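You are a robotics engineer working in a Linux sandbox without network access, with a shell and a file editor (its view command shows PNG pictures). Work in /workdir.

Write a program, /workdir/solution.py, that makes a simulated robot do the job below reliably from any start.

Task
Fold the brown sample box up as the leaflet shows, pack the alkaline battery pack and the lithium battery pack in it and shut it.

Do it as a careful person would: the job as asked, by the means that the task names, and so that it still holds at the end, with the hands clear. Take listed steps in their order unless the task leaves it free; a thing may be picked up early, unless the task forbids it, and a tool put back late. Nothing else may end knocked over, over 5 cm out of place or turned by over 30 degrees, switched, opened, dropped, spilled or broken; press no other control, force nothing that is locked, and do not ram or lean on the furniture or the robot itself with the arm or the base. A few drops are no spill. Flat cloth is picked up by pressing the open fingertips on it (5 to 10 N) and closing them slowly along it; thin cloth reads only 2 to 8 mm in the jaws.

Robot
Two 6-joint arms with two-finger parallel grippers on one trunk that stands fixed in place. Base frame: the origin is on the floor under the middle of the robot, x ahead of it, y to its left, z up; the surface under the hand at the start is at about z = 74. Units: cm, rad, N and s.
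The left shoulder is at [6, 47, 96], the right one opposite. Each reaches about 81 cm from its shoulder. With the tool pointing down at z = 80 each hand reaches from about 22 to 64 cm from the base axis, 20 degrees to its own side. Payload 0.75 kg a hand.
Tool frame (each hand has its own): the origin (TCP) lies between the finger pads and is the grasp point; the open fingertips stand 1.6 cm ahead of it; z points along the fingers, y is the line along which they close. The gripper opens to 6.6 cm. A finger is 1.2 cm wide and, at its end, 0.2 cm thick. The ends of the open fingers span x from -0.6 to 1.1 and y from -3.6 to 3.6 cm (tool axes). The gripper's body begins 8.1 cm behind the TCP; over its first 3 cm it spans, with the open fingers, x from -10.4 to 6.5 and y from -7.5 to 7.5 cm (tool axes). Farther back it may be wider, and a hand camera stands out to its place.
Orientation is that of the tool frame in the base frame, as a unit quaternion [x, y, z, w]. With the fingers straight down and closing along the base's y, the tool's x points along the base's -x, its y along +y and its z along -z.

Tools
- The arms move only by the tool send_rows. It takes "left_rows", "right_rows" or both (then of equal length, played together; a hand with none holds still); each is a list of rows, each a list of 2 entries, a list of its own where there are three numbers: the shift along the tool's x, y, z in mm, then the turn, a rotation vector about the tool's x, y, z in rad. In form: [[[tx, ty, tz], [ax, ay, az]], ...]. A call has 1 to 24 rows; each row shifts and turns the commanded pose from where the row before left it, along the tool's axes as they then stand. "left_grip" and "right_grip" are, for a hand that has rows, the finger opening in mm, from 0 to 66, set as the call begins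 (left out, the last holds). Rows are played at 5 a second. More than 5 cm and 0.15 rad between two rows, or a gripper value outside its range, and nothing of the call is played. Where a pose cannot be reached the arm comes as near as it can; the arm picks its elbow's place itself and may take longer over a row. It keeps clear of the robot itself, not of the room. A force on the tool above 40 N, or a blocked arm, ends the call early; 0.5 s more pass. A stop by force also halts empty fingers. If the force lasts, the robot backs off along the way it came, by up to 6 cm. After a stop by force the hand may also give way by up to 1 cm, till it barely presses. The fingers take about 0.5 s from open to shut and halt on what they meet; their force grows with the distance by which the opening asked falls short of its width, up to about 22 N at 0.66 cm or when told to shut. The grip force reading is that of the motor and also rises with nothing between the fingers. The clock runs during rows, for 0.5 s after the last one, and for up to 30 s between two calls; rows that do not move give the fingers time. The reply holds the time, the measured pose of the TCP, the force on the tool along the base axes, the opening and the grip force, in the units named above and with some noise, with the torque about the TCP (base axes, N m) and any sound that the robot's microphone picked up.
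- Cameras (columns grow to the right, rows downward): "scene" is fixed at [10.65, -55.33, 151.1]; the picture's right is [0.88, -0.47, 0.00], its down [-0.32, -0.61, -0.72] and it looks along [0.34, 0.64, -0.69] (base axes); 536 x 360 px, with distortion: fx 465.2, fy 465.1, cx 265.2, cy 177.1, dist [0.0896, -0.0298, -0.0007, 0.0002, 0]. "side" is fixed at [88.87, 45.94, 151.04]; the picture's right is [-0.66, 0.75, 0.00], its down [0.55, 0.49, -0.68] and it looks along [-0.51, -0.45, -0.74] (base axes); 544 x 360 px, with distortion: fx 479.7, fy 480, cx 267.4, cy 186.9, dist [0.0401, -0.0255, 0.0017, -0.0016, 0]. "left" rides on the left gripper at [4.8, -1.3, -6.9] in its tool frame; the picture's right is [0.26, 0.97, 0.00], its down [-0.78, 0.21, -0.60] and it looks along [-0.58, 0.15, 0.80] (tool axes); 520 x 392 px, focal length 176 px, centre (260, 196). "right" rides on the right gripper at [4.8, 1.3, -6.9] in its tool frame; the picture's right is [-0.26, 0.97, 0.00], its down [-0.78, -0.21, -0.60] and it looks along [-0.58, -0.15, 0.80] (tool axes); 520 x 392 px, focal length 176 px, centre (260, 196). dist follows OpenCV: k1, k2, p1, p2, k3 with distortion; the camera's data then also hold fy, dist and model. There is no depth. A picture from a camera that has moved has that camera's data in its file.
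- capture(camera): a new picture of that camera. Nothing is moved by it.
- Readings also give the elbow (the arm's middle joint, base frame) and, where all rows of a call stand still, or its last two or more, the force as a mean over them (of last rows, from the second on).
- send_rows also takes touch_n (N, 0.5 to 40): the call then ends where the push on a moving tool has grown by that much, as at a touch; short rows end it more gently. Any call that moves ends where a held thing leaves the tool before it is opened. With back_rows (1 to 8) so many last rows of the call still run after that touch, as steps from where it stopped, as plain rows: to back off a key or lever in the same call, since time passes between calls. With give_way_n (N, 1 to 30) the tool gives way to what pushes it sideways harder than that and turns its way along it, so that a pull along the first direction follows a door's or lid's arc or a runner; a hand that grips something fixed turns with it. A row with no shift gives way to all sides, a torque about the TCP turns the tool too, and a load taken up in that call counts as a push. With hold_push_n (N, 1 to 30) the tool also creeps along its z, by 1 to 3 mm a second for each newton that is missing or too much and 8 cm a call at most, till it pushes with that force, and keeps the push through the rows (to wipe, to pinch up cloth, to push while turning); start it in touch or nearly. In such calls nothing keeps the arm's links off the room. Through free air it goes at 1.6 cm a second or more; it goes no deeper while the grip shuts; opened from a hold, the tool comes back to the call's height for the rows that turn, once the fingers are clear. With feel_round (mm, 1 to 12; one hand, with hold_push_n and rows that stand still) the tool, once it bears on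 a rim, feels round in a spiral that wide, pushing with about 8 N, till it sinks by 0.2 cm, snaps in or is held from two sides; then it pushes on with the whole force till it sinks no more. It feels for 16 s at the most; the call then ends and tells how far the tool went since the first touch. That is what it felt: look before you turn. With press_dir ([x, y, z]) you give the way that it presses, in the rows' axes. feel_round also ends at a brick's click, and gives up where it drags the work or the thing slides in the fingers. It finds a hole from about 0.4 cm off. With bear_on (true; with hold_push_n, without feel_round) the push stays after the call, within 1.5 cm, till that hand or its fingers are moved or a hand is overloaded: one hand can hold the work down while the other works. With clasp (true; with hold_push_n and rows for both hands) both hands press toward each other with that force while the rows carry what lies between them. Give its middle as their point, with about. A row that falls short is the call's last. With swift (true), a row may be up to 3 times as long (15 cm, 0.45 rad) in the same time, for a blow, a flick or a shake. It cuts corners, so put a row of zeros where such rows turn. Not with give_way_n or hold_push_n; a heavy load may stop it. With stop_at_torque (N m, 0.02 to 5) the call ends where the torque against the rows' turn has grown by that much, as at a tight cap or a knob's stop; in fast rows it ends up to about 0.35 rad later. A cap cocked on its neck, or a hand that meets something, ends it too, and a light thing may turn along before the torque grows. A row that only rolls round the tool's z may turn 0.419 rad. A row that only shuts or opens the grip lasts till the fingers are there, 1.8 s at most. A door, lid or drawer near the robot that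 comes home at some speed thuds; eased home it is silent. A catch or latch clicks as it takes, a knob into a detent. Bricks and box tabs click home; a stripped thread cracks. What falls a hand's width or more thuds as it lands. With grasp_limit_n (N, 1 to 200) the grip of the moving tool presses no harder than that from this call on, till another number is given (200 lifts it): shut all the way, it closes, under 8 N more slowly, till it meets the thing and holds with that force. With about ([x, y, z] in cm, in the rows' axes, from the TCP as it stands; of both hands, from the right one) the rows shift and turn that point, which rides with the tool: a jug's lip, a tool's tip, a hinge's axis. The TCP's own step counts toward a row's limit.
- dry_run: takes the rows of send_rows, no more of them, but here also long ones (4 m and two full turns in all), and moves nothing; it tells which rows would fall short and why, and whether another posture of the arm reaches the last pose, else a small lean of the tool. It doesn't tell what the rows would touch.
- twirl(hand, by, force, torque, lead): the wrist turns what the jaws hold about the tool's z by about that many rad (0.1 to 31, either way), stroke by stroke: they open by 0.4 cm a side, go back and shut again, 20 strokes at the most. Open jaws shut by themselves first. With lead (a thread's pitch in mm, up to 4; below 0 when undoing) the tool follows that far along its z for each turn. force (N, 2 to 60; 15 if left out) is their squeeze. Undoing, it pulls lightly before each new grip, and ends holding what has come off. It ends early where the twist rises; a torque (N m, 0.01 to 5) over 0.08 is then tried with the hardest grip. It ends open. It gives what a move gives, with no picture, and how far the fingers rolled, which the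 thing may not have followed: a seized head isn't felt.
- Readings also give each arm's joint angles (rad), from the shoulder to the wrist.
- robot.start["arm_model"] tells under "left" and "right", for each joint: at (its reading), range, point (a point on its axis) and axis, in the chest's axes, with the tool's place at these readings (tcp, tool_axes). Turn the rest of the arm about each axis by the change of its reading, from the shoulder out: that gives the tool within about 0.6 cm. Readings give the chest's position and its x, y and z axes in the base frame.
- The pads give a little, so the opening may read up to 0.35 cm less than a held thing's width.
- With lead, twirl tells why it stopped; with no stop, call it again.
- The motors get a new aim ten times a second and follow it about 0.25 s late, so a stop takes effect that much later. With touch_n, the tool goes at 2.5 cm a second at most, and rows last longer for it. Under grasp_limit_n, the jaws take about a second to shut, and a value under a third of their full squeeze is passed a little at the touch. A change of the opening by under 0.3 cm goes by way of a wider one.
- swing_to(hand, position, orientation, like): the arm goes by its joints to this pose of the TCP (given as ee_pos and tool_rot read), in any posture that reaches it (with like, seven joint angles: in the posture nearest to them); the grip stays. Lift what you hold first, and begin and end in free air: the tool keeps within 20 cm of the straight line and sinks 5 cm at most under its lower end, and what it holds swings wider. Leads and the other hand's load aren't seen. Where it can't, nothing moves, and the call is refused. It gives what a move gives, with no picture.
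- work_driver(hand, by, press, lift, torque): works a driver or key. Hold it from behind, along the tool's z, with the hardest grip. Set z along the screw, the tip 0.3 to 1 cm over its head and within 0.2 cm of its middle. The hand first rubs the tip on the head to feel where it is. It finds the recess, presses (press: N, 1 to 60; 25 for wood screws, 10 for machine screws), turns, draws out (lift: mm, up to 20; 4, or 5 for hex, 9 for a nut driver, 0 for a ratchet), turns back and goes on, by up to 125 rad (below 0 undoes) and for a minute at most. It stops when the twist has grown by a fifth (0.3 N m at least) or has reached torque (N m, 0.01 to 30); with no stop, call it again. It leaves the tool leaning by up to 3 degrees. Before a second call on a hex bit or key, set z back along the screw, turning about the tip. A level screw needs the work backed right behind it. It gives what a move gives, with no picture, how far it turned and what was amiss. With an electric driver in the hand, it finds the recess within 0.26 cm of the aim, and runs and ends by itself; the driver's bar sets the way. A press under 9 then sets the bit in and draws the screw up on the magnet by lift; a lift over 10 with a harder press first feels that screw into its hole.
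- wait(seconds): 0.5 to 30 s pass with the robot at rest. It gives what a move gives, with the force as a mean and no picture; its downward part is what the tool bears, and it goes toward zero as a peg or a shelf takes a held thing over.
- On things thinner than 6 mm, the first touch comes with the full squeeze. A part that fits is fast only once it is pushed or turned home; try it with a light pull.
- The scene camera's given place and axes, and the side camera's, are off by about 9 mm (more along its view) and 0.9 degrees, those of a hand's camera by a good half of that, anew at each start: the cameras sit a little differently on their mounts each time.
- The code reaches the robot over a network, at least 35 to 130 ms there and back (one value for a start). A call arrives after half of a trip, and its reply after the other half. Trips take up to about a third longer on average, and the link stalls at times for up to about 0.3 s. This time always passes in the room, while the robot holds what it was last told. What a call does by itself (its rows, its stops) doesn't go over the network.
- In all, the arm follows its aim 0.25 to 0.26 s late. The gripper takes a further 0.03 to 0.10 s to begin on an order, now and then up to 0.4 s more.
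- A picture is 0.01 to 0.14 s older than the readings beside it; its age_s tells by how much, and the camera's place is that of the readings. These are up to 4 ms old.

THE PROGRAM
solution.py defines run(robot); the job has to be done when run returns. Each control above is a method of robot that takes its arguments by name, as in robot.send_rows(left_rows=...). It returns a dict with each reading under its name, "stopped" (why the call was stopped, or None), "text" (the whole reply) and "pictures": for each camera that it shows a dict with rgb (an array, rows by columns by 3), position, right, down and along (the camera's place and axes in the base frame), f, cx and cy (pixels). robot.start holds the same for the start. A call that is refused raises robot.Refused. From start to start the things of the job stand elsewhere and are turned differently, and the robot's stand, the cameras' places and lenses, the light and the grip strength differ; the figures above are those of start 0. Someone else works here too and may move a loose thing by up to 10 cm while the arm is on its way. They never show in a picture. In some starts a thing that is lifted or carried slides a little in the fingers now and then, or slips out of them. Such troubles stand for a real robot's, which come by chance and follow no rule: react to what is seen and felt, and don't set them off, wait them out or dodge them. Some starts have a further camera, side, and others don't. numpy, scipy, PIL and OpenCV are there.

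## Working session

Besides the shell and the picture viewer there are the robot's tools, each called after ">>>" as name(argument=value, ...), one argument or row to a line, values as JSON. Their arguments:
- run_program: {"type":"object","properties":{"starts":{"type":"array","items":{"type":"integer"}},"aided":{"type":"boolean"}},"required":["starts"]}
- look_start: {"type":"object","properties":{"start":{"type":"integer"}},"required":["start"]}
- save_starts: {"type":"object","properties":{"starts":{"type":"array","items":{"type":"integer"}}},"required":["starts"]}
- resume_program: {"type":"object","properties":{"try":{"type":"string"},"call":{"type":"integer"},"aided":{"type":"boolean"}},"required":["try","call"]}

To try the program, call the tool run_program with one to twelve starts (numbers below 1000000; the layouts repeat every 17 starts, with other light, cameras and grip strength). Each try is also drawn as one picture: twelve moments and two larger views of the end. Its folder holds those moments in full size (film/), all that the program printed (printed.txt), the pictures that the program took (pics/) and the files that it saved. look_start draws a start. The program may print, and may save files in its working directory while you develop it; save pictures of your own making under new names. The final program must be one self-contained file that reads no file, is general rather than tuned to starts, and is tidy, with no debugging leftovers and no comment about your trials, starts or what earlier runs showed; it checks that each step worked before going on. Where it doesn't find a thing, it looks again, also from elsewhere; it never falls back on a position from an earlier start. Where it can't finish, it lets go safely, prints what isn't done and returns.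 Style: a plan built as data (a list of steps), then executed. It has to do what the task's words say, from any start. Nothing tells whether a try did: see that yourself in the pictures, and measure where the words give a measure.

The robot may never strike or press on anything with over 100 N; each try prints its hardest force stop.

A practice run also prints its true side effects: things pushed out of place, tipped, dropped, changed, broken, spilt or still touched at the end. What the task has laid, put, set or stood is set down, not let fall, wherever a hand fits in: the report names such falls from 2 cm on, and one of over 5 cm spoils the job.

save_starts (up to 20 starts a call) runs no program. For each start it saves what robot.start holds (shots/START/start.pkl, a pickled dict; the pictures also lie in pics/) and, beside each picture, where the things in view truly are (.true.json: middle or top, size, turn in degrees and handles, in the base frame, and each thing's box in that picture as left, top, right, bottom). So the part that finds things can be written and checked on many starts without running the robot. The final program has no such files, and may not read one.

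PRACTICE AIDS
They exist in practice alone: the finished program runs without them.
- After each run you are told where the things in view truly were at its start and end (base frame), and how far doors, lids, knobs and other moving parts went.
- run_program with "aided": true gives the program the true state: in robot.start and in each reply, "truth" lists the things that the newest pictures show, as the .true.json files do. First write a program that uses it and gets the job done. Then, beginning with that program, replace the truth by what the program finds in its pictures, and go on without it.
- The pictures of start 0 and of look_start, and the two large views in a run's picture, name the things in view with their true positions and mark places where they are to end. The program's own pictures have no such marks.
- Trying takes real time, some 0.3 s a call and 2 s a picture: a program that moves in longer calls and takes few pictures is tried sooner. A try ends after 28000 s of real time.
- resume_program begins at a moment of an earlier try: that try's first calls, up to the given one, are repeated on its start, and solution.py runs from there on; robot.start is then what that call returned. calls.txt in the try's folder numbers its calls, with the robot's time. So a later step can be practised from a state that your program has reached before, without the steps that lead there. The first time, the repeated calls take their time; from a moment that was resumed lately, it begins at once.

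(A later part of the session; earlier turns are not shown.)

```bash
cd /workdir/dev; ls; wc -l [a-z]_*.py x8.py xlib.py; cat x8.py xlib.py
```

```text
a_geom.py
an8.py
an9.py
b_arm.py
build.sh
c_world.py
clear.py
d_fit.py
devlib.py
e_move.py
g_hands.py
h_steps.py
lg.sh
m1.py
mkmark.py
mock.py
mont.py
o1.py
old
rec.py
x10.py
x8.py
xlib.py
  144 a_geom.py
   53 b_arm.py
  173 c_world.py
  190 d_fit.py
  157 e_move.py
  161 g_hands.py
  221 h_steps.py
    7 x8.py
   73 xlib.py
 1179 total
PLAN = [(Job.bring, (2,)), (Job.loosen, ("side", 1)), (Job.loosen, ("side", -1)), (Job.stand_up, ("side", -1, 146, 75)), (Job.stand_up, ("side", 1, 146, 75))]
PLAN += [(Job.turn_ear, a) for a in ((1, -1), (1, 1), (-1, 1), (-1, -1))] + [(Job.square_side, (1,)), (Job.square_side, (-1,)), (Job.raise_front, ())]
PLAN += [(Job.crimp, ("top", -0.5, (35, 56, 7), 5)), (Job.crimp, ("inner", 0.7, (2, 45, 73), 13)), (Job.lock_front, ())]
PLAN += [(Job.bring, (17.5,)), (Job.loosen, ("wing", 1)), (Job.loosen, ("wing", -1)), (Job.stand_up, ("wing", -1, 165, 88)), (Job.stand_up, ("wing", 1, 165, 88))]
PLAN += [(Job.bring, (2,)), (Job.raise_back, ()), (Job.crimp_flap, ())]
def run2(s):
    s.steps(PLAN[:STOP]); s.snap('scene', 'side')
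VERBOSE = True
def mkstance(d):
    a = Stance(EX); a.__dict__.update(d); return a
class Dev(Job):
    """aided job: hinge angles from the truth"""
    def __init__(s, robot):
        s.r = robot
        if RESUME:
            st = pickle.loads(base64.b64decode(RESUME)); robot.start = dict(st['start'], **{k: v for k, v in robot.start.items() if k != 'pictures'})
            rig = Rig(robot); rig.world.x, rig.world.cov = st['x'], st['cov']; robot.base = st['call']; robot.truth = dict(st['truth'], **robot.truth)
            for h in HANDS: rig.arms[h].__dict__.update(st[h])
            Job.__init__(s, rig); s.holding = st.get('holding', {}); s.done = st.get('done', 0); s.room = st['room']; s.holding = {h: (mkstance(a), p) for h, (a, p) in s.holding.items()}
            return
        rig = Rig(robot); w = s.world = rig.world; s.done = 0
        w.place_box(*true_box(robot.truth), 0.1, 0.006)
        Job.__init__(s, rig)
        vs = {c: View(c, p, rig.joints, rig.widths) for c, p in robot.start['pictures'].items()}
        for h in HANDS: say('mount', calibrate_mount(w, vs[h]))
        for c in vs: s.fit(vs[c])
        for h in HANDS: rig.swing(h, rig.tool(h))
        s.measure_room(); say(s.room)
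    def mark(s, name):
        st = dict(s.r.start); st['pictures'] = {c: {k: v for k, v in p.items() if k != 'rgb'} for c, p in st['pictures'].items()}
        d = {'start': st, 'x': s.world.x.copy(), 'cov': s.world.cov.copy(), 'call': s.r.base + len(s.r.log) - 1, 'truth': dict(s.r.truth), 'holding': {h: (dict(a.__dict__), p) for h, (a, p) in s.holding.items()}, 'room': s.room, 'done': s.done}
        for h in HANDS: d[h] = {k: np.copy(v) for k, v in s.rig.arms[h].__dict__.items() if isinstance(v, np.ndarray)}
        s.r.notes['mark', name] = d; say('MARK', name, s.r.state())
    def sync(s):
        for n, t in s.r.fresh.items():
            if n in TRUE_NAME and 'now' in t: s.world.expect(TRUE_NAME[n], t['now'], .5)
    def fit(s, v):
        w = s.world; prior = (w.x.copy(), w.cov.copy()); s.sync()
        if '' in s.r.fresh:
            t = true_box(s.r.fresh); b = w.part('box')
            if np.hypot(t[0] - b[0], t[1] - b[1]) > 1.5 or abs(np.sin(t[2] - b[5])) > .08: say('  REPLACED', b); w.place_box(*t, .5, .02)
        w.box_may_have_moved(.4, .02)
        x, cov, sh = fit_box(w, v)
        if sh > .5: w.x, w.cov = x, cov
        s.r.notes[len(s.r.log) - 1] = (w.x.copy(), w.cov.copy(), prior)
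        if sh < .8 or VERBOSE: say('   look', v.camera, '%.2f %.1f %.1f %.2f %.1f' % (sh, *w.part('box')[:3], np.degrees(w.part('box')[5])), s.r.state())
    def look(s, hand, hinge=None, guess=None):
        s.fit(s.rig.view(hand))
    def snap(s, *cams):
        for c in cams:
            if c in s.r.start['pictures']: s.rig.view(c); s.r.notes[len(s.r.log) - 1] = (s.world.x.copy(), s.world.cov.copy())
    def follow(s, hand, *aims, **kw):
        Job.follow(s, hand, *aims, **kw)
        if not kw.get('free') and not aims[-1].by_joints and (VERBOSE or any(a.press.any() for a in aims)): s.tell(hand, aims)
    def braced(s, hand, *aims):
        Job.braced(s, hand, *aims); s.tell(hand, aims)
    def tell(s, hand, aims):
        B = s.world.box(); tip = lambda t: apply(inverse(B) @ t, [PAD_X, 0, TIP_Z]); a = aims[-1]
        say(' ', hand[0], '%.1f %.1f %.1f e %.1f %.1f %.1f F %.0f %.0f %.0f' % (*tip(a.tool), *(tip(s.rig.tool(hand)) - tip(a.tool)), *(B[:3, :3].T @ s.rig.reply[hand + '_ft_force'])), s.r.state())
    def steps(s, plan):
        for i, (f, a) in enumerate(plan):
            if i < s.done: continue
            say('STEP', i, f.__name__, a); f(s, *a); s.done = i + 1; s.mark(str(i + 1))
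def run(robot):
    robot = Rec(robot)
    try: run2(Dev(robot))
    except Exception: say(traceback.format_exc()); print(traceback.format_exc()[-120:])
    finally: robot.save()
def seen_tool(s, hand):
    """tool pose in the box frame from the hand camera alone"""
    w = s.world; v = s.rig.view(hand); keep = w.x.copy(), w.cov.copy(), w.spreads['jitter']
    s.sync(); w.spreads['jitter'] = [.4] * 3 + [.03] * 3; w.box_may_have_moved(.3, .02)
    x, cov, sh = fit_box(w, v); T = inverse(w.box(x)) @ w.camera(v, x) @ inverse(w.mount(hand, x))
    s.r.notes[len(s.r.log) - 1] = (x, cov)
    w.x, w.cov, w.spreads['jitter'] = keep
    return T, sh
def tips(T, w):
    """lowest inner corner of both fingers, sorted by x"""
    P = [min((apply(T, [PAD_X + k * PAD_HALF, s * w / 2, TIP_Z]) for k in (1, -1)), key=lambda p: p[2]) for s in (1, -1)]
    return np.array(sorted(P, key=lambda p: p[0]))
```

>>> resume_program(
  try="029_start6",
  call=177,
  aided=true,
)

```text
start 6: the program ran to its end; ended at 475 s after 33 calls; force stops 1, the hardest at 40 N; side effects: sample box is still touched; sample box front is still touched; sample box roll is still touched; sample box inner is still touched; picture: runs/030_start6/film.png
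truly, at the start (base frame, cm): brown sample box middle [43.4, -2.2, 74.1], turned -176.0 degrees; alkaline battery pack middle [34.4, 30.0, 74.9], turned 106.0 degrees; brown sample box inside top [43.4, -2.4, 74.3], turned -176.0 degrees; lithium battery pack middle [49.7, 22.7, 74.9], turned 64.0 degrees; brown sample box right side middle [33.4, -2.9, 74.1], turned to 0.0 degrees (shut 90.0, open 0.0); brown sample box right front ear middle [32.7, 6.6, 74.1], turned to 0.0 degrees (shut 90.0, open 0.0); brown sample box right back ear middle [34.1, -12.3, 74.1], turned to 0.0 degrees (shut 90.0, open 0.0); brown sample box front wall middle [42.7, 7.3, 74.1], turned to -0.0 degrees (shut 90.0, open 0.0); brown sample box back wall middle [44.1, -11.7, 74.1], turned to -0.0 degrees (shut 90.0, open 0.0); brown sample box wall top middle [42.6, 9.5, 74.1], turned to 0.0 degrees (shut 90.0, open 0.0); brown sample box inner wall middle [42.4, 11.6, 74.1], turned to 0.0 degrees (shut 90.0, open 0.0); brown sample box left side middle [53.4, -1.5, 74.1], turned to 0.0 degrees (shut 90.0, open 0.0); brown sample box right lid wing middle [35.7, -21.6, 74.1], turned to 0.0 degrees (shut 90.0, open 0.0); yellow t-shirt middle [61.5, 42.0, 75.1], its own corners (two of the hem, then the upper outer ends) [[73.5, 44.4, 75.3], [73.3, 37.8, 74.9], [64.7, 35.0, 74.9], [64.8, 49.2, 75.1]], the middle of its top edge [74.0, 42.2, 74.8], 27% lying open; brown sample box lid middle [44.8, -20.7, 74.1], turned to -0.0 degrees (shut 90.0, open 0.0); brown sample box left front ear middle [52.7, 8.1, 74.1], turned to 0.0 degrees (shut 90.0, open 0.0)
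truly, at the end (base frame, cm): brown sample box middle [37.0, -0.6, 74.1], turned -178.0 degrees; alkaline battery pack middle [34.4, 30.0, 74.9], turned 106.0 degrees; brown sample box inside top [37.0, -0.7, 74.3], turned -178.0 degrees; lithium battery pack middle [49.7, 22.7, 74.9], turned 64.0 degrees; brown sample box wall top middle [36.7, 6.7, 78.1], turned to 45.4 degrees (shut 90.0, open 0.0); brown sample box inner wall middle [36.8, 4.7, 77.9], turned to 57.2 degrees (shut 90.0, open 0.0); brown sample box back wall middle [37.3, -10.1, 74.2], turned to 0.2 degrees (shut 90.0, open 0.0); brown sample box front wall middle [36.7, 7.0, 76.0], turned to 91.9 degrees (shut 90.0, open 0.0); brown sample box right back ear middle [31.3, -8.1, 75.9], turned to 90.5 degrees (shut 90.0, open 0.0); brown sample box left back ear middle [43.6, -7.8, 76.3], turned to 85.0 degrees (shut 90.0, open 0.0); brown sample box right front ear middle [30.7, 5.6, 75.9], turned to 115.0 degrees (shut 90.0, open 0.0); brown sample box right side middle [28.9, -0.8, 76.0], turned to 91.4 degrees (shut 90.0, open 0.0); brown sample box left side middle [45.4, -0.3, 76.0], turned to 81.8 degrees (shut 90.0, open 0.0); brown sample box lid middle [37.6, -19.1, 74.2], turned to -0.2 degrees (shut 90.0, open 0.0); brown sample box left lid wing middle [46.7, -19.0, 74.2], turned to 1.0 degrees (shut 90.0, open 0.0); brown sample box right lid wing middle [28.6, -19.6, 74.2], turned to 1.0 degrees (shut 90.0, open 0.0)
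truly, parts that move: brown sample box right side turns from 90 (shut) to 0 (open) degrees: 0 at the start, 0 to 92.3 on the way, 91.4 at the end; brown sample box right front ear turns from 90 (shut) to 0 (open) degrees: 0 at the start, 0 to 115.3 on the way, 115 at the end; brown sample box right back ear turns from 90 (shut) to 0 (open) degrees: 0 at the start, 0 to 90.7 on the way, 90.5 at the end; brown sample box front wall turns from 90 (shut) to 0 (open) degrees: -0 at the start, -0.2 to 91.9 on the way, 91.9 at the end; brown sample box back wall turns from 90 (shut) to 0 (open) degrees: -0 at the start, -0 to 0.3 on the way, 0.2 at the end; brown sample box wall top turns from 90 (shut) to 0 (open) degrees: 0 at the start, 0 to 63.8 on the way, 45.4 at the end; brown sample box inner wall turns from 90 (shut) to 0 (open) degrees: 0 at the start, 0 to 79.6 on the way, 57.2 at the end; brown sample box left side turns from 90 (shut) to 0 (open) degrees: 0 at the start, 0 to 82.3 on the way, 81.8 at the end
on the tool passed its limit at 40 N (the readings are from after the stop); the commanded pose is now the measured one
```

```bash
cd /workdir/dev; cat a_geom.py e_move.py g_hands.py h_steps.py
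```

```text
"""Fold the sample box, pack both battery packs in it and shut it.

Lengths are in cm, hinge angles in degrees. The box frame has its origin on the
table under the middle of the box's floor, y toward the lid and z up.
"""
import cv2
import numpy as np
from scipy.ndimage import gaussian_filter, map_coordinates
from scipy.spatial.transform import Rotation

HANDS = ("left", "right")
TABLE_Z = 74.0
EX, EY, EZ = np.eye(3)


class Failed(Exception):
    """A step could not be done."""


# ---------------------------------------------------------------- geometry

def unit(v):
    v = np.asarray(v, float)
    return v / np.linalg.norm(v)


def skew(v):
    return np.array([[0, -v[2], v[1]], [v[2], 0, -v[0]], [-v[1], v[0], 0]])


def turn(rotvec):
    """Rotation matrix of a rotation vector."""
    k = skew(rotvec)
    a = np.linalg.norm(rotvec)
    if a < 1e-9:
        return np.eye(3) + k
    return np.eye(3) + np.sin(a) / a * k + (1 - np.cos(a)) / a ** 2 * k @ k


def rotvec_of(rot):
    return Rotation.from_matrix(rot).as_rotvec()


def pose(position=(0, 0, 0), rot=np.eye(3)):
    t = np.eye(4)
    t[:3, :3], t[:3, 3] = rot, position
    return t


def inverse(t):
    return pose(-t[:3, :3].T @ t[:3, 3], t[:3, :3].T)


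def apply(t, points):
    return np.asarray(points, float) @ t[:3, :3].T + t[:3, 3]


def about(point, rotvec):
    """The turn by rotvec about an axis through point."""
    rot = turn(rotvec)
    return pose(point - rot @ point, rot)


def nudge(six):
    return pose(six[:3], turn(six[3:]))


def gap(a, b):
    """Shift and turn that lead from pose a to pose b, along the outer axes."""
    return np.r_[b[:3, 3] - a[:3, 3], rotvec_of(b[:3, :3] @ a[:3, :3].T)]


def blend(a, b, share):
    d = gap(a, b) * share
    return pose(a[:3, 3] + d[:3], turn(d[3:]) @ a[:3, :3])


def sind(degrees):
    return np.sin(np.radians(degrees))


def cosd(degrees):
    return np.cos(np.radians(degrees))


# ---------------------------------------------------------------- the blank

CARD = 0.25
SIDE_X, END_Y, EAR_Y, WALL = 8.15, 7.65, 7.38, 3.7
TOP_Y, INNER_Y, LID_Y, FLAP_Y, WING_X = -11.35, -12.05, 11.35, 25.6, 7.8


def both_halves(half):
    return half + [(-x, y) for x, y in reversed(half)]


def blank_panels():
    """name -> (parent, point on the hinge, hinge axis, outline when flat)."""
    panels = {
        "floor": (None, (0, 0), EX, both_halves([(SIDE_X, -END_Y), (SIDE_X, END_Y)])),
        "front": ("floor", (0, -END_Y), -EX, both_halves([(8.28, TOP_Y), (8.28, -END_Y)])),
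        "top": ("front", (0, TOP_Y), -EX, both_halves([(7.88, INNER_Y), (7.93, TOP_Y)])),
        "inner": ("top", (0, INNER_Y), -EX, both_halves(
            [(2.75, -15.42), (2.9, -15.7), (6.1, -15.7), (6.25, -15.42), (7.63, -15.42), (7.88, INNER_Y)])),
        "back": ("floor", (0, END_Y), EX, both_halves([(8.25, END_Y), (8.25, LID_Y)])),
        "lid": ("back", (0, LID_Y), EX, both_halves([(WING_X, LID_Y), (WING_X, FLAP_Y)])),
        "flap": ("lid", (0, FLAP_Y), EX, both_halves([(7.33, FLAP_Y), (6.1, 28.5)])),
    }
    ear = [(8.47, EAR_Y), (11.73, EAR_Y), (11.73, 9.95), (10.72, 11.85), (8.47, 11.85)]
    wing = [(WING_X, 12.05), (8.4, 12.15), (9.2, 12.7), (10.1, 13.75), (10.7, 15.0),
            (10.7, 23.85), (WING_X, 25.0)]
    for s in (1, -1):
        side = [(SIDE_X, -EAR_Y), (11.9, -EAR_Y), (11.9, EAR_Y), (SIDE_X, EAR_Y)]
        panels["side", s] = ("floor", (s * SIDE_X, 0), -s * EY, [(s * x, y) for x, y in side])
        panels["wing", s] = ("lid", (s * WING_X, 0), -s * EY, [(s * x, y) for x, y in wing])
        for e in (1, -1):
            panels["ear", s, e] = (("side", s), (0, e * EAR_Y), e * EX, [(s * x, e * y) for x, y in ear])
    return panels


PANELS = blank_panels()
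NAMES = list(PANELS)
HINGES = NAMES[1:]
SLOTS = [[(s * x, y) for x, y in ((2.68, -7.13), (6.33, -7.13), (6.33, -6.65), (2.68, -6.65))] for s in (1, -1)]


def hinge_point(name):
    return np.array([*PANELS[name][1], CARD / 2])


def panel_poses(angles):
    """Where each panel is carried from its flat place, in the box frame."""
    poses = {"floor": np.eye(4)}
    for name in HINGES:
        parent, _, axis, _ = PANELS[name]
        poses[name] = poses[parent] @ about(hinge_point(name), np.radians(angles.get(name, 0)) * axis)
    return poses


def lineage(name):
    """The hinges between the floor and this panel."""
    return [] if name == "floor" else lineage(PANELS[name][0]) + [name]


# ---------------------------------------------------------------- moving

STIFFNESS = np.array([150, 265, 230, 40, 50, 30]) * 100.0    # N cm / rad
FRICTION = np.radians([0.2, 0.35, 0.58, 0.3, 0.33, 0.3])
LOADED_FRICTION = np.radians([0, 1.0, 0, 0, 0, 0])
DROOP = np.radians([0, 1.4, 0.9, 0, 0, 0])


class Aim:
    """A pose that a tool is to truly reach, at so many cm a row, pressing with a force (N, base axes)."""

    def __init__(self, tool, pace=3.0, press=(0, 0, 0), by_joints=False):
        self.tool, self.pace, self.press, self.by_joints = tool, pace, np.array(press, float), by_joints


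class Arm:
    """Turns aims into rows, leading each joint by the angle that its friction holds it back."""

    def __init__(self, world, hand, q):
        self.world, self.hand, self.chain = world, hand, world.chains[hand]
        self.lag = np.zeros((2, 6))
        self.restart(q, self.chain.forward(q))

    def restart(self, q, command):
        self.q, self.command, self.way, self.press = q, command, np.zeros(6), np.zeros(3)

    def lead(self, q, way, press):
        levers = self.chain.weight_levers(q)
        tool, points, axes = self.chain.links(q)
        torque = np.cross(axes, apply(tool, [TIP_X, 0, TIP_Z]) - points) @ press
        learnt = (self.lag[0] * (1 - way) + self.lag[1] * (1 + way)) / 2
        return way * (FRICTION + LOADED_FRICTION * np.abs(levers)) - DROOP * levers + learnt + torque / STIFFNESS

    def posture(self, tool):
        """The readings for a tool pose, with the elbow up and the wrist bent down, and the miss."""
        heading = np.arctan2(*(tool[:2, 3] - self.chain.points[0, :2])[::-1])
        roll = (heading - np.arctan2(*-tool[1::-1, 0]) + np.pi) % (2 * np.pi) - np.pi
        sign = self.chain.axes[0, 2]
        guess = np.array([sign * heading, 0.3, 1.2, 0, 1.4, sign * np.clip(roll, -2.6, 2.6)])
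        return self.world.readings_for(self.hand, tool, guess)

    def stations(self, aims, q):
        """The joint readings and force for each row along the aims."""
        here, press, out = self.world.tool(self.hand, q), self.press, []
        for aim in aims:
            d = gap(here, aim.tool)
            if aim.by_joints:
                goal, miss = self.posture(aim.tool)
                if miss > 0.3:
                    raise Failed(f"the {self.hand} hand cannot reach {np.round(aim.tool[:3, 3], 1)}")
                count = int(max(np.linalg.norm(d[:3]) / aim.pace, np.abs(goal - q).max() / 0.125)) + 1
                out += [(p, aim.press) for p in np.linspace(q, goal, count + 1)[1:]]
                here, press, q = aim.tool, aim.press, goal
                continue
            count = int(np.ceil(max(np.linalg.norm(d[:3]) / aim.pace, np.linalg.norm(d[3:]) / min(0.11, 0.1 * aim.pace),
                                    np.linalg.norm(aim.press - press) / 4, 0.5)))
            for share in np.arange(1, count + 1) / count:
                q, miss = self.world.readings_for(self.hand, blend(here, aim.tool, share), q)
                if miss > 0.3:
                    raise Failed(f"the {self.hand} hand cannot reach {np.round(aim.tool[:3, 3], 1)}")
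                out.append((q, press + share * (aim.press - press)))
            here, press = aim.tool, aim.press
        return out

    def commands(self, stations, q):
        """The commanded poses that bring the arm from readings q through the stations."""
        out, way = [], self.way
        for target, press in stations:
            way = np.clip(way + (target - q) / 0.001, -1, 1)
            q = target
            out.append((self.chain.forward(q + self.lead(q, way, press)), q, way, press))
        return out

    def learn(self, before, q):
        """Take in how far the joints that just ran freely have fallen short."""
        ran = (np.abs(self.way) == 1) & ((q - before) * self.way > 0.004)
        short = np.clip(self.q - q, -0.01, 0.01) * ran
        self.lag += 0.5 * short * np.array([self.way < 0, self.way > 0])


def row_between(a, b):
    step = inverse(a) @ b
    return [(10 * step[:3, 3]).tolist(), rotvec_of(step[:3, :3]).tolist()]


class Rig:
    """The robot, driven by true poses."""

    def __init__(self, robot):
        self.robot = robot
        self.world = World(robot.start)
        self.read(robot.start)
        self.arms = {hand: Arm(self.world, hand, self.joints[hand]) for hand in HANDS}

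    def read(self, reply):
        self.reply = reply
        self.joints = {hand: np.array(reply[hand + "_joint angles"])[JOINTS] for hand in HANDS}
        self.widths = {hand: reply[hand + "_gripper_width"] for hand in HANDS}

    def tool(self, hand):
        return self.world.tool(hand, self.joints[hand])

    def measured(self, hand):
        return pose(self.reply[hand + "_ee_pos"], Rotation.from_quat(self.reply[hand + "_tool_rot"]).as_matrix())

    def wait(self, seconds):
        self.read(self.robot.wait(seconds=seconds))

    def view(self, camera):
        return View(camera, self.robot.capture(camera=camera)["pictures"][camera], self.joints, self.widths)

    def swing(self, hand, target):
        """Go through free air by the joints; afterwards the commanded pose is known."""
        arm = self.arms[hand]
        q, _ = arm.posture(target)
        command = arm.chain.forward(q)
        self.read(self.robot.swing_to(hand=hand, position=command[:3, 3].tolist(),
                                      orientation=Rotation.from_matrix(command[:3, :3]).as_quat().tolist(),
                                      like=np.insert(q, 2, 0).tolist()))
        arm.restart(q, command)

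    def move(self, aims, grips=None, free=False, **options):
        """Play {hand: [Aim, ...]} together; grips gives {hand: opening in cm}."""
        grips = grips or {}
        plans = {}
        for hand, path in aims.items():
            arm, q = self.arms[hand], self.joints[hand]
            plans[hand] = arm.commands(arm.stations(path, q), q)
        last = {hand: self.arms[hand].command for hand in plans}
        rows = []
        for i in range(max(len(plan) for plan in plans.values())):
            states = {hand: plan[min(i, len(plan) - 1)] for hand, plan in plans.items()}
            steps = [gap(last[hand], states[hand][0]) for hand in plans]
            count = int(max(max(np.linalg.norm(d[:3]) / 4.8, np.linalg.norm(d[3:]) / 0.145) for d in steps)) + 1
            for share in np.arange(1, count + 1) / count:
                rows.append({hand: (blend(last[hand], s[0], share), *s[1:]) for hand, s in states.items()})
            last = {hand: state[0] for hand, state in states.items()}
        for first in range(0, len(rows), 24):
            call, before = dict(options), self.joints
            for hand in plans:
                arm = self.arms[hand]
                call[hand + "_rows"] = []
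                for row in rows[first:first + 24]:
                    call[hand + "_rows"].append(row_between(arm.command, row[hand][0]))
                    arm.command, arm.q, arm.way, arm.press = row[hand]
                if hand in grips:
                    call[hand + "_grip"] = 10 * grips[hand]
            self.read(self.robot.send_rows(**call))
            trouble = self.reply["stopped"] or ("out of reach" in self.reply["text"] and "out of reach")
            if trouble:
                for hand in plans:
                    self.arms[hand].restart(self.joints[hand], self.measured(hand))
                raise Failed(f"a move was stopped: {trouble}")
            for hand in plans if free else ():
                self.arms[hand].learn(before[hand], self.joints[hand])


# ---------------------------------------------------------------- working at the box

PAD_X, PAD_HALF = 0.15, 0.75
HOLD, CREASE_TORQUE = 18.0, 27.0
NONE = np.zeros(3)


def tilt(lean):
    return turn(np.radians(np.cross(EZ, lean)))


class Stance:
    """How a hand stands: the side that its camera is on, the degrees by which it leans back from the camera
    and over to a side, its opening, and the side of the finger whose tip is meant."""

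    def __init__(self, camera, back=0.0, over=NONE, width=0.0, finger=NONE):
        x = unit(camera)
        self.rot = tilt(over) @ tilt(-back * x) @ np.column_stack([x, np.cross(x, EZ), -EZ])
        self.width = width
        self.tip = np.array([PAD_X, np.sign(self.rot[:, 1] @ finger) * width / 2, TIP_Z])

    def tool_at(self, point):
        return pose(point + PAD_HALF * abs(self.rot[2, 0]) * EZ - self.rot @ self.tip, self.rot)

    def point_of(self, tool):
        return apply(tool, self.tip) - PAD_HALF * abs(tool[2, 0]) * EZ


class Lever:
    """A flat stretch of card that turns about one hinge, cut across at a place along that hinge.

    With a length below zero it is the stretch on the floor's side of the hinge."""

    def __init__(self, hinge, length, station=0.0):
        axis = PANELS[hinge][2]
        self.hinge, self.length, self.out = hinge, abs(length), np.sign(length) * np.cross(EZ, axis)
        self.pivot = hinge_point(hinge) + station * np.abs(axis)

    def ray(self, angle):
        return cosd(angle) * self.out + sind(angle) * EZ

    def edge(self, angle):
        return self.pivot + self.length * self.ray(angle)


class Hands:
    """The two hands' moves in the box frame. The bow hand works at the front wall, the stern hand at the lid."""

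    def __init__(self, rig):
        self.rig, self.world = rig, rig.world
        self.bow, self.stern = HANDS if np.cos(self.world.part("box")[5]) < 0 else HANDS[::-1]
        self.near = EX if self.bow == "left" else -EX
        self.inward = {self.bow: EY, self.stern: -EY}
        self.holding = {}

    def aim(self, stance, point, pace=3.0, press=NONE, by_joints=False):
        box = self.world.box()
        return Aim(box @ stance.tool_at(np.array(point, float)), pace, box[:3, :3] @ press, by_joints)

    def touch(self, hand, point, pace=3.0, press=NONE, by_joints=False):
        """An aim for the shut fingertips at a point in the base frame, leaning as far as the reach needs."""
        inward = (self.world.chains[hand].points[0] - point) * [1, 1, 0]
        lean = np.clip(2.8 * (np.linalg.norm(inward) - 53), 0, 42)
        return Aim(Stance(inward, -lean).tool_at(point), pace, press, by_joints)

    def where(self, hand, stance):
        return stance.point_of(inverse(self.world.box()) @ self.rig.tool(hand))

    def follow(self, hand, *aims, width=None, free=False):
        self.rig.move({hand: aims}, None if width is None else {hand: width}, free=free)

    def rise(self, hand, height):
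        """Aims that take the push off a hand where it is and lift its fingertips to a height."""
< truncated lines 375-409 >
...f.come(hand, stance, foot + 0.7 * out + 5.5 * EZ)
        self.look(hand)
        self.follow(hand, self.aim(stance, foot + 0.5 * out + 0.9 * EZ, 1.5))
        self.follow(hand, *[self.aim(stance, foot + 0.7 * EZ, 0.3)] * 4, width=0)
        self.follow(hand, self.aim(stance, foot + CARD * EZ, 0.5, -HOLD * EZ))
        self.holding[hand] = stance, foot + CARD * EZ

    def slide(self, hand, distance):
        """Draw the box along the table with the hand that holds it, till it is that far ahead of the robot."""
        shift = distance - self.world.box()[0, 3]
        if abs(shift) > 1.0:
            tool = pose(shift * EX) @ self.rig.tool(hand)
            self.follow(hand, Aim(self.rig.tool(hand), 1.0, -10 * EZ), Aim(tool, 1.0, 4 * np.sign(shift) * EX - 10 * EZ),
                        Aim(tool, 1.0, -HOLD * EZ))
            self.world.x[self.world.index["box"][0]] += shift
            self.world.box_may_have_moved(0.7, 0.04)

    def braced(self, hand, *aims):
        """Follow aims while the other hand holds against half of their last push."""
        holder = self.bow if hand == self.stern else self.stern
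        brace = self.aim(*self.holding[holder])
        brace.press = -0.5 * aims[-1].press * [1, 1, 0] - HOLD * EZ
        self.rig.move({hand: aims, holder: [brace]})

    def stroke(self, hand, stance, lever, start, top, pushes, dwell):
        """Set a finger's pad against a panel's edge, carry the edge up its arc, hold it there and let it back.

        pushes tells, as (angle, N), how hard the pad bears on the edge; at first only friction lifts it."""
        def push(angle):
            return np.interp(angle, *zip(*pushes))

        self.come(hand, stance, lever.edge(start) + lever.out + 4.5 * EZ)
        self.look(hand)
        reach = np.interp(start, (0, 90), (0.8, 1.3))
        depth = min(lever.edge(start)[2], 1.2)
        touch = lever.edge(start) - depth * EZ
        low = -4 * EZ if depth < 0.6 else NONE
        self.follow(hand, self.aim(stance, touch + reach * lever.out + EZ, 2.0),
                    self.aim(stance, touch + reach * lever.out, 0.5, low))
        self.braced(hand, self.aim(stance, touch, 0.4, low - push(start) * lever.out))

        def station(angle, bearing):
            across = np.interp(angle - start, (0, 15), (0, CREASE_TORQUE * np.interp(angle, (40, 90), (1, 0.6))))
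            press = across / lever.length * lever.ray(angle + 90) - push(angle) * lever.ray(angle)
            tip = lever.edge(angle) - min(depth, lever.length / 4) * lever.ray(max(angle, 80))
            pace = lever.length * np.interp(angle - start, (2, 8, 60), (0.03, 0.08, 0.16))
            return self.aim(stance, tip, pace if bearing else 2 * pace, press * bearing)

        count = int((top - start) / 8) + 2
        self.braced(hand, *[station(a, 1) for a in np.linspace(start + 2, top, count)])
        self.rig.wait(dwell)
        rest = 0.35 * (top - 10)
        self.braced(hand, *[station(a, 0) for a in np.linspace(top - 5, rest, count // 3 + 2)],
                    self.aim(stance, lever.edge(rest) + 1.5 * lever.out), self.aim(stance, lever.edge(rest) + 1.5 * lever.out + 4 * EZ))
# ---------------------------------------------------------------- the steps

ROLL = ("front", "top", "inner")
STATION, WIDTH = {"side": 0.0, "wing": 17.5}, {"side": 3.75, "wing": 2.9}


def rolled(angle):
    """The way that a panel of the front wall's roll points when it has turned by this angle in all."""
    return sind(angle) * EZ - cosd(angle) * EY


def on_roll(angles, along):
    """The point on the inner wall's middle line that lies so far beyond its crease."""
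    front, top, inner = np.cumsum(angles)
    return hinge_point("front") + WALL * rolled(front) + (TOP_Y - INNER_Y) * rolled(top) + along * rolled(inner)


class Job(Hands):

    def measure_room(self):
        """The blank as it lies shows where the table is free: how far ahead its near and far side are worked."""
        ahead = apply(self.world.box(), EDGE_POINTS)[:, 0]
        self.room = {1: np.clip(ahead.min() + 13, 38, 41.5), -1: min(38, ahead.max() - 16.5)}

    def angle(self, hinge):
        return self.world.angles()[hinge]

    def bring(self, station):
        """Draw the box with both hands till it lies across the robot with this place along it straight ahead."""
        goal = pose((self.room[-1], station * self.near[0], TABLE_Z), turn(np.pi * EZ * (self.bow == "left")))
        for _ in range(4):
            spots = {hand: min((np.array([x, y, CARD]) for x in (0, -5, 5)),
                               key=lambda spot: max(abs(apply(self.world.box(), spot)[0] - 38), 6))
                     for hand, y in ((self.bow, -10 if self.angle("front") < 10 else -1), (self.stern, 19))}
            miss = gap(self.world.box(), goal)
            if np.linalg.norm(miss[:2]) < 1.8 and abs(miss[5]) < 0.06:
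                return
            for hand in sorted(HANDS, key=lambda hand: hand not in self.holding):
                self.follow(hand, *self.rise(hand, 9),
                            self.touch(hand, apply(self.world.box(), spots[hand] + 8 * EZ), 4.0, by_joints=True), width=0)
                self.look(hand)
            start = self.world.box()
            down = -10 * EZ
            self.rig.move({hand: [self.touch(hand, apply(start, spot + EZ), 2.0), self.touch(hand, apply(start, spot), 0.5),
                                  self.touch(hand, apply(start, spot), 0.5, down)] for hand, spot in spots.items()})
            count = int(np.linalg.norm(miss[:2]) + 25 * abs(miss[5])) // 2 + 2
            stages = [blend(start, goal, share) for share in np.arange(1, count + 1) / count]
            self.rig.move({hand: [self.touch(hand, apply(stage, spot), 5.0, down + 4 * unit(apply(goal, spot) - apply(start, spot)))
                                  for stage in stages] for hand, spot in spots.items()})
            self.rig.move({hand: self.rise(hand, 9) for hand in HANDS})
            self.world.place_box(*goal[:2, 3], rotvec_of(goal[:3, :3])[2], 1.0, 0.05)
            self.look(self.bow)
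            self.look(self.stern)
        raise Failed("the box does not come to the place where both hands reach it")

    def loosen(self, part, s):
        """Pin a side or a wing and tilt the rest up from it: with that leverage friction is enough."""
        hinge, station, width = (part, s * int(self.near[0])), STATION[part], WIDTH[part]
        crease = abs(hinge_point(hinge)[0])
        lever = Lever(hinge, -2 * crease - width, station)
        for push in (10, 13, 8, 13, None):
            if self.angle(hinge) >= 12:
                return
            if push is None:
                raise Failed(f"the {hinge} does not come off the table")
            self.stand_aside(self.bow, station - 14)
            self.hold(self.stern, (crease + 0.95) * hinge[1], station, width=0)
            self.stroke(self.bow, Stance(-EY, -28, 7 * lever.out, 5.0, lever.out), lever, 0, 48, [(0, push)], 3)
            self.follow(self.stern, *self.rise(self.stern, 9))
            self.look(self.stern, hinge, 20)

    def fold(self, hand, stance, lever, top, enough, pushes):
        """Overfold a panel so that its crease takes a set, and let it spring back."""
        for extra in (0, 5, 10, 10, None):
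            start = self.angle(lever.hinge)
            if start >= enough:
                return
            if extra is None:
                raise Failed(f"the {lever.hinge} does not stay up")
            self.stroke(hand, stance, lever, start, top + extra, pushes, 5)
            self.look(hand, lever.hinge, 0.62 * (top + extra - 10))

    def stand_up(self, part, s, top, enough):
        """Fold a side or a wing up while the other hand pins the card beside it."""
        hand, holder = (self.bow, self.stern) if part == "side" else (self.stern, self.bow)
        way, station = self.inward[hand], STATION[part]
        self.stand_aside(hand, station - 14 * way[1])
        self.hold(holder, 0, station + 2.5 * way[1], width=4.5)
        self.slide(holder, self.room[s])
        lever = Lever((part, s * int(self.near[0])), WIDTH[part], station - 3.2 * way[1])
        self.fold(hand, Stance(-way, -25, 10 * lever.out, 4.5, lever.out), lever, top, enough, [(30, 9), (60, 0)])

    def turn_ear(self, s, e):
        """Push an ear round, low down so that its side does not tip in."""
        room, s = self.room[s], s * int(self.near[0])
        ear = ("ear", s, e)
        hand, holder = (self.bow, self.stern) if e < 0 else (self.stern, self.bow)
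        self.stand_aside(hand, 14 * e)
        self.hold(holder, 0, -2.5 * e, width=4.5)
        self.slide(holder, room)
        stance = Stance(e * EY, -25, 7 * s * EX, 4.5, s * EX)

        def ray(angle):
            return cosd(angle) * e * EY - sind(angle) * s * EX

        def tip(angle, height=0.75):
            return np.array([s * (SIDE_X + 0.1), e * EAR_Y, height]) + 3.3 * ray(angle - 4 - 10 * abs(sind(angle)))

        for top in (140, 145, 150, 150, None):
            start = self.angle(ear)
            if start >= 75:
                return
            if top is None:
                raise Failed(f"the {ear} does not stay in")
            self.come(hand, stance, tip(start - 30, 6))
            self.look(hand)
            self.follow(hand, self.aim(stance, tip(start - 30), 1.5),
                        *[self.aim(stance, tip(a), 0.7, 2 * ray(a + 90)) for a in np.arange(top, start, -15)[::-1]])
            self.rig.wait(5)
            self.follow(hand, *[self.aim(stance, tip(a)) for a in (top - 20, 100, 70)], self.aim(stance, tip(60, 7), 2.0))
            self.look(hand, ear, 85)

    def square_side(self, s):
        """Turning the ears leaves a side leaning out; push it upright again."""
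        lever = Lever(("side", s * int(self.near[0])), 3.75, -3.2)
        self.stand_aside(self.bow, -14)
        self.hold(self.stern, 0, 2.5, width=4.5)
        self.slide(self.stern, self.room[-1])
        stance = Stance(-EY, -25, 10 * lever.out, 4.5, lever.out)
        self.come(self.bow, stance, lever.pivot + 2.5 * lever.out + 5.5 * EZ)
        self.look(self.bow)
        self.follow(self.bow, *[self.aim(stance, lever.pivot + out * lever.out + up * EZ, pace, -push * lever.out) for out, up, pace, push in
                                ((2.2, 2.7, 2.0, 0), (0.1, 2.7, 0.6, 2), (0.1, 2.7, 0.6, 2), (1.6, 2.7, 0.8, 0), (1.6, 6.5, 2.0, 0))])
        self.look(self.bow, lever.hinge, 82)

    def raise_front(self):
        self.stand_aside(self.bow, -14)
        self.hold(self.stern, 0, 4.0, width=4.0, back=30)
        lever = Lever("front", 7.77)
        if self.angle("front") < 10:
            self.stroke(self.bow, Stance(self.near, 0, 10 * lever.out, 4.5, lever.out), lever, 0, 50, [(8, 12), (25, 4)], 3)
            self.look(self.bow, "front", 20)
        self.fold(self.bow, Stance(self.near, 0, 20 * lever.out, 4.5, lever.out), lever, 92, 38, [(30, 4), (60, 0)])

    def roll_angles(self):
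        return np.array([self.angle(hinge) for hinge in ROLL])

    def crimp(self, hinge, reach, goal, force):
        """Grip the inner wall and bend a crease of the roll at the fingertips, so that rolling will not load the ears."""
        hand, start = self.bow, self.roll_angles()

        def grip(angles, back=0.0, force=0.0, pace=1.0):
            slope = max(sum(angles), 60)
            return self.aim(Stance(self.near, 0, (slope - 90) * EY), on_roll(angles, reach + back), pace,
                            -force * rolled(sum(angles[:ROLL.index(hinge)]) + 90))

        self.hold(self.stern, 0, 5.5, width=4.0, back=35)
        self.come(hand, Stance(self.near, 0, (max(sum(start), 60) - 90) * EY, 3.6), on_roll(start, 5.5))
        self.look(hand)
        self.follow(hand, grip(start))
        self.follow(hand, *[grip(start)] * 4, width=0)
        self.braced(hand, grip(0.7 * start + 0.3 * np.array(goal), force=0.7 * force), grip(goal, force=force))
        self.rig.wait(5)
        rest = np.array([max(goal[0], 22), *np.maximum(0.63 * (np.array(goal[1:]) - 10), 0)])
        self.braced(hand, grip(rest))
        self.follow(hand, *[grip(rest)] * 3, grip(rest, 5.5 - reach, pace=2.0), width=3.4)
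        self.look(hand, hinge, rest[ROLL.index(hinge)])

    def lock_front(self):
        """One finger rolls the inner wall over while the other backs the front wall; then they squeeze its tabs home."""
        hand, width, start = self.bow, 2.6, self.roll_angles()
        rolling = Stance(self.near, 0, -22 * EY, width, EY)

        def spot(angles, clear=0.0):
            return on_roll(angles, 2.2) - (0.2 + clear) * rolled(sum(angles) + 90)

        def upon(angles, force):
            return self.aim(rolling, spot(angles), 0.6, force * rolled(sum(angles) + 90))

        def astride(lean, y, z, force):
            return self.aim(Stance(self.near, 0, -lean * EY), (0, y, z), 0.4, -force * EZ)

        self.come(hand, rolling, spot(start, 1.8) + 3 * EZ, 11)
        self.look(hand)
        self.braced(hand, self.aim(rolling, spot(start, 1.6)),
                    *[upon(start + share * ((80, 46, 50) - start), 6 * share) for share in np.linspace(0, 1, 6)])
        self.braced(hand, astride(22, -7.0, 3.2, 11))
        self.braced(hand, astride(15, -7.05, 2.4, 12))
        self.braced(hand, astride(8, -7.05, 1.9, 11))
        self.look(hand)
        for opening, aim in ((1.7, astride(3, -7.3, 1.7, 6)), (0, astride(-3, -7.3, 1.4, 4))):
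            self.follow(hand, *[aim] * 3, width=opening)
        self.follow(hand, *[astride(-3, -7.3, 0.9, 8)] * 3)
        self.look(hand)
        self.follow(hand, *[astride(-3, -7.3, 1.4, 0)] * 3, width=3)
        self.follow(hand, *self.rise(hand, 9))
        self.look(hand)

    def raise_back(self):
        self.stand_aside(self.stern, 30)
        self.hold(self.bow, 0, 1.0, width=4.5, back=15)
        lever = Lever("back", 20.85)
        self.fold(self.stern, Stance(self.near, 0, 10 * lever.out, 4.5, lever.out), lever, 62, 22, [(8, 7), (25, 3)])

    def crimp_flap(self):
        hand, lever, start = self.stern, Lever("back", FLAP_Y - END_Y), self.angle("back") + self.angle("lid")

        def grip(angle, slope, along=0.5, force=0.0, pace=1.5):
            return self.aim(Stance(self.near, 0, (90 - slope) * EY), lever.edge(angle) + along * lever.ray(slope), pace,
                            -force * lever.ray(angle + 90))

        self.hold(self.bow, 0, 1.0, width=4.5, back=15)
        self.come(hand, Stance(self.near, 0, 45 * EY, 4.5), lever.edge(start) + 4.5 * lever.ray(start), 14)
        self.look(hand)
        self.follow(hand, grip(start, 45))
        self.follow(hand, *[grip(start, 45)] * 4, width=0)
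        self.braced(hand, grip(start, 65, force=1.5), grip(18, 135, force=1.5))
        self.rig.wait(5)
        self.braced(hand, grip(25, 92))
        self.follow(hand, *[grip(25, 92)] * 3, grip(25, 92, 5.0), width=4)
        self.look(hand, "flap", 66)
```

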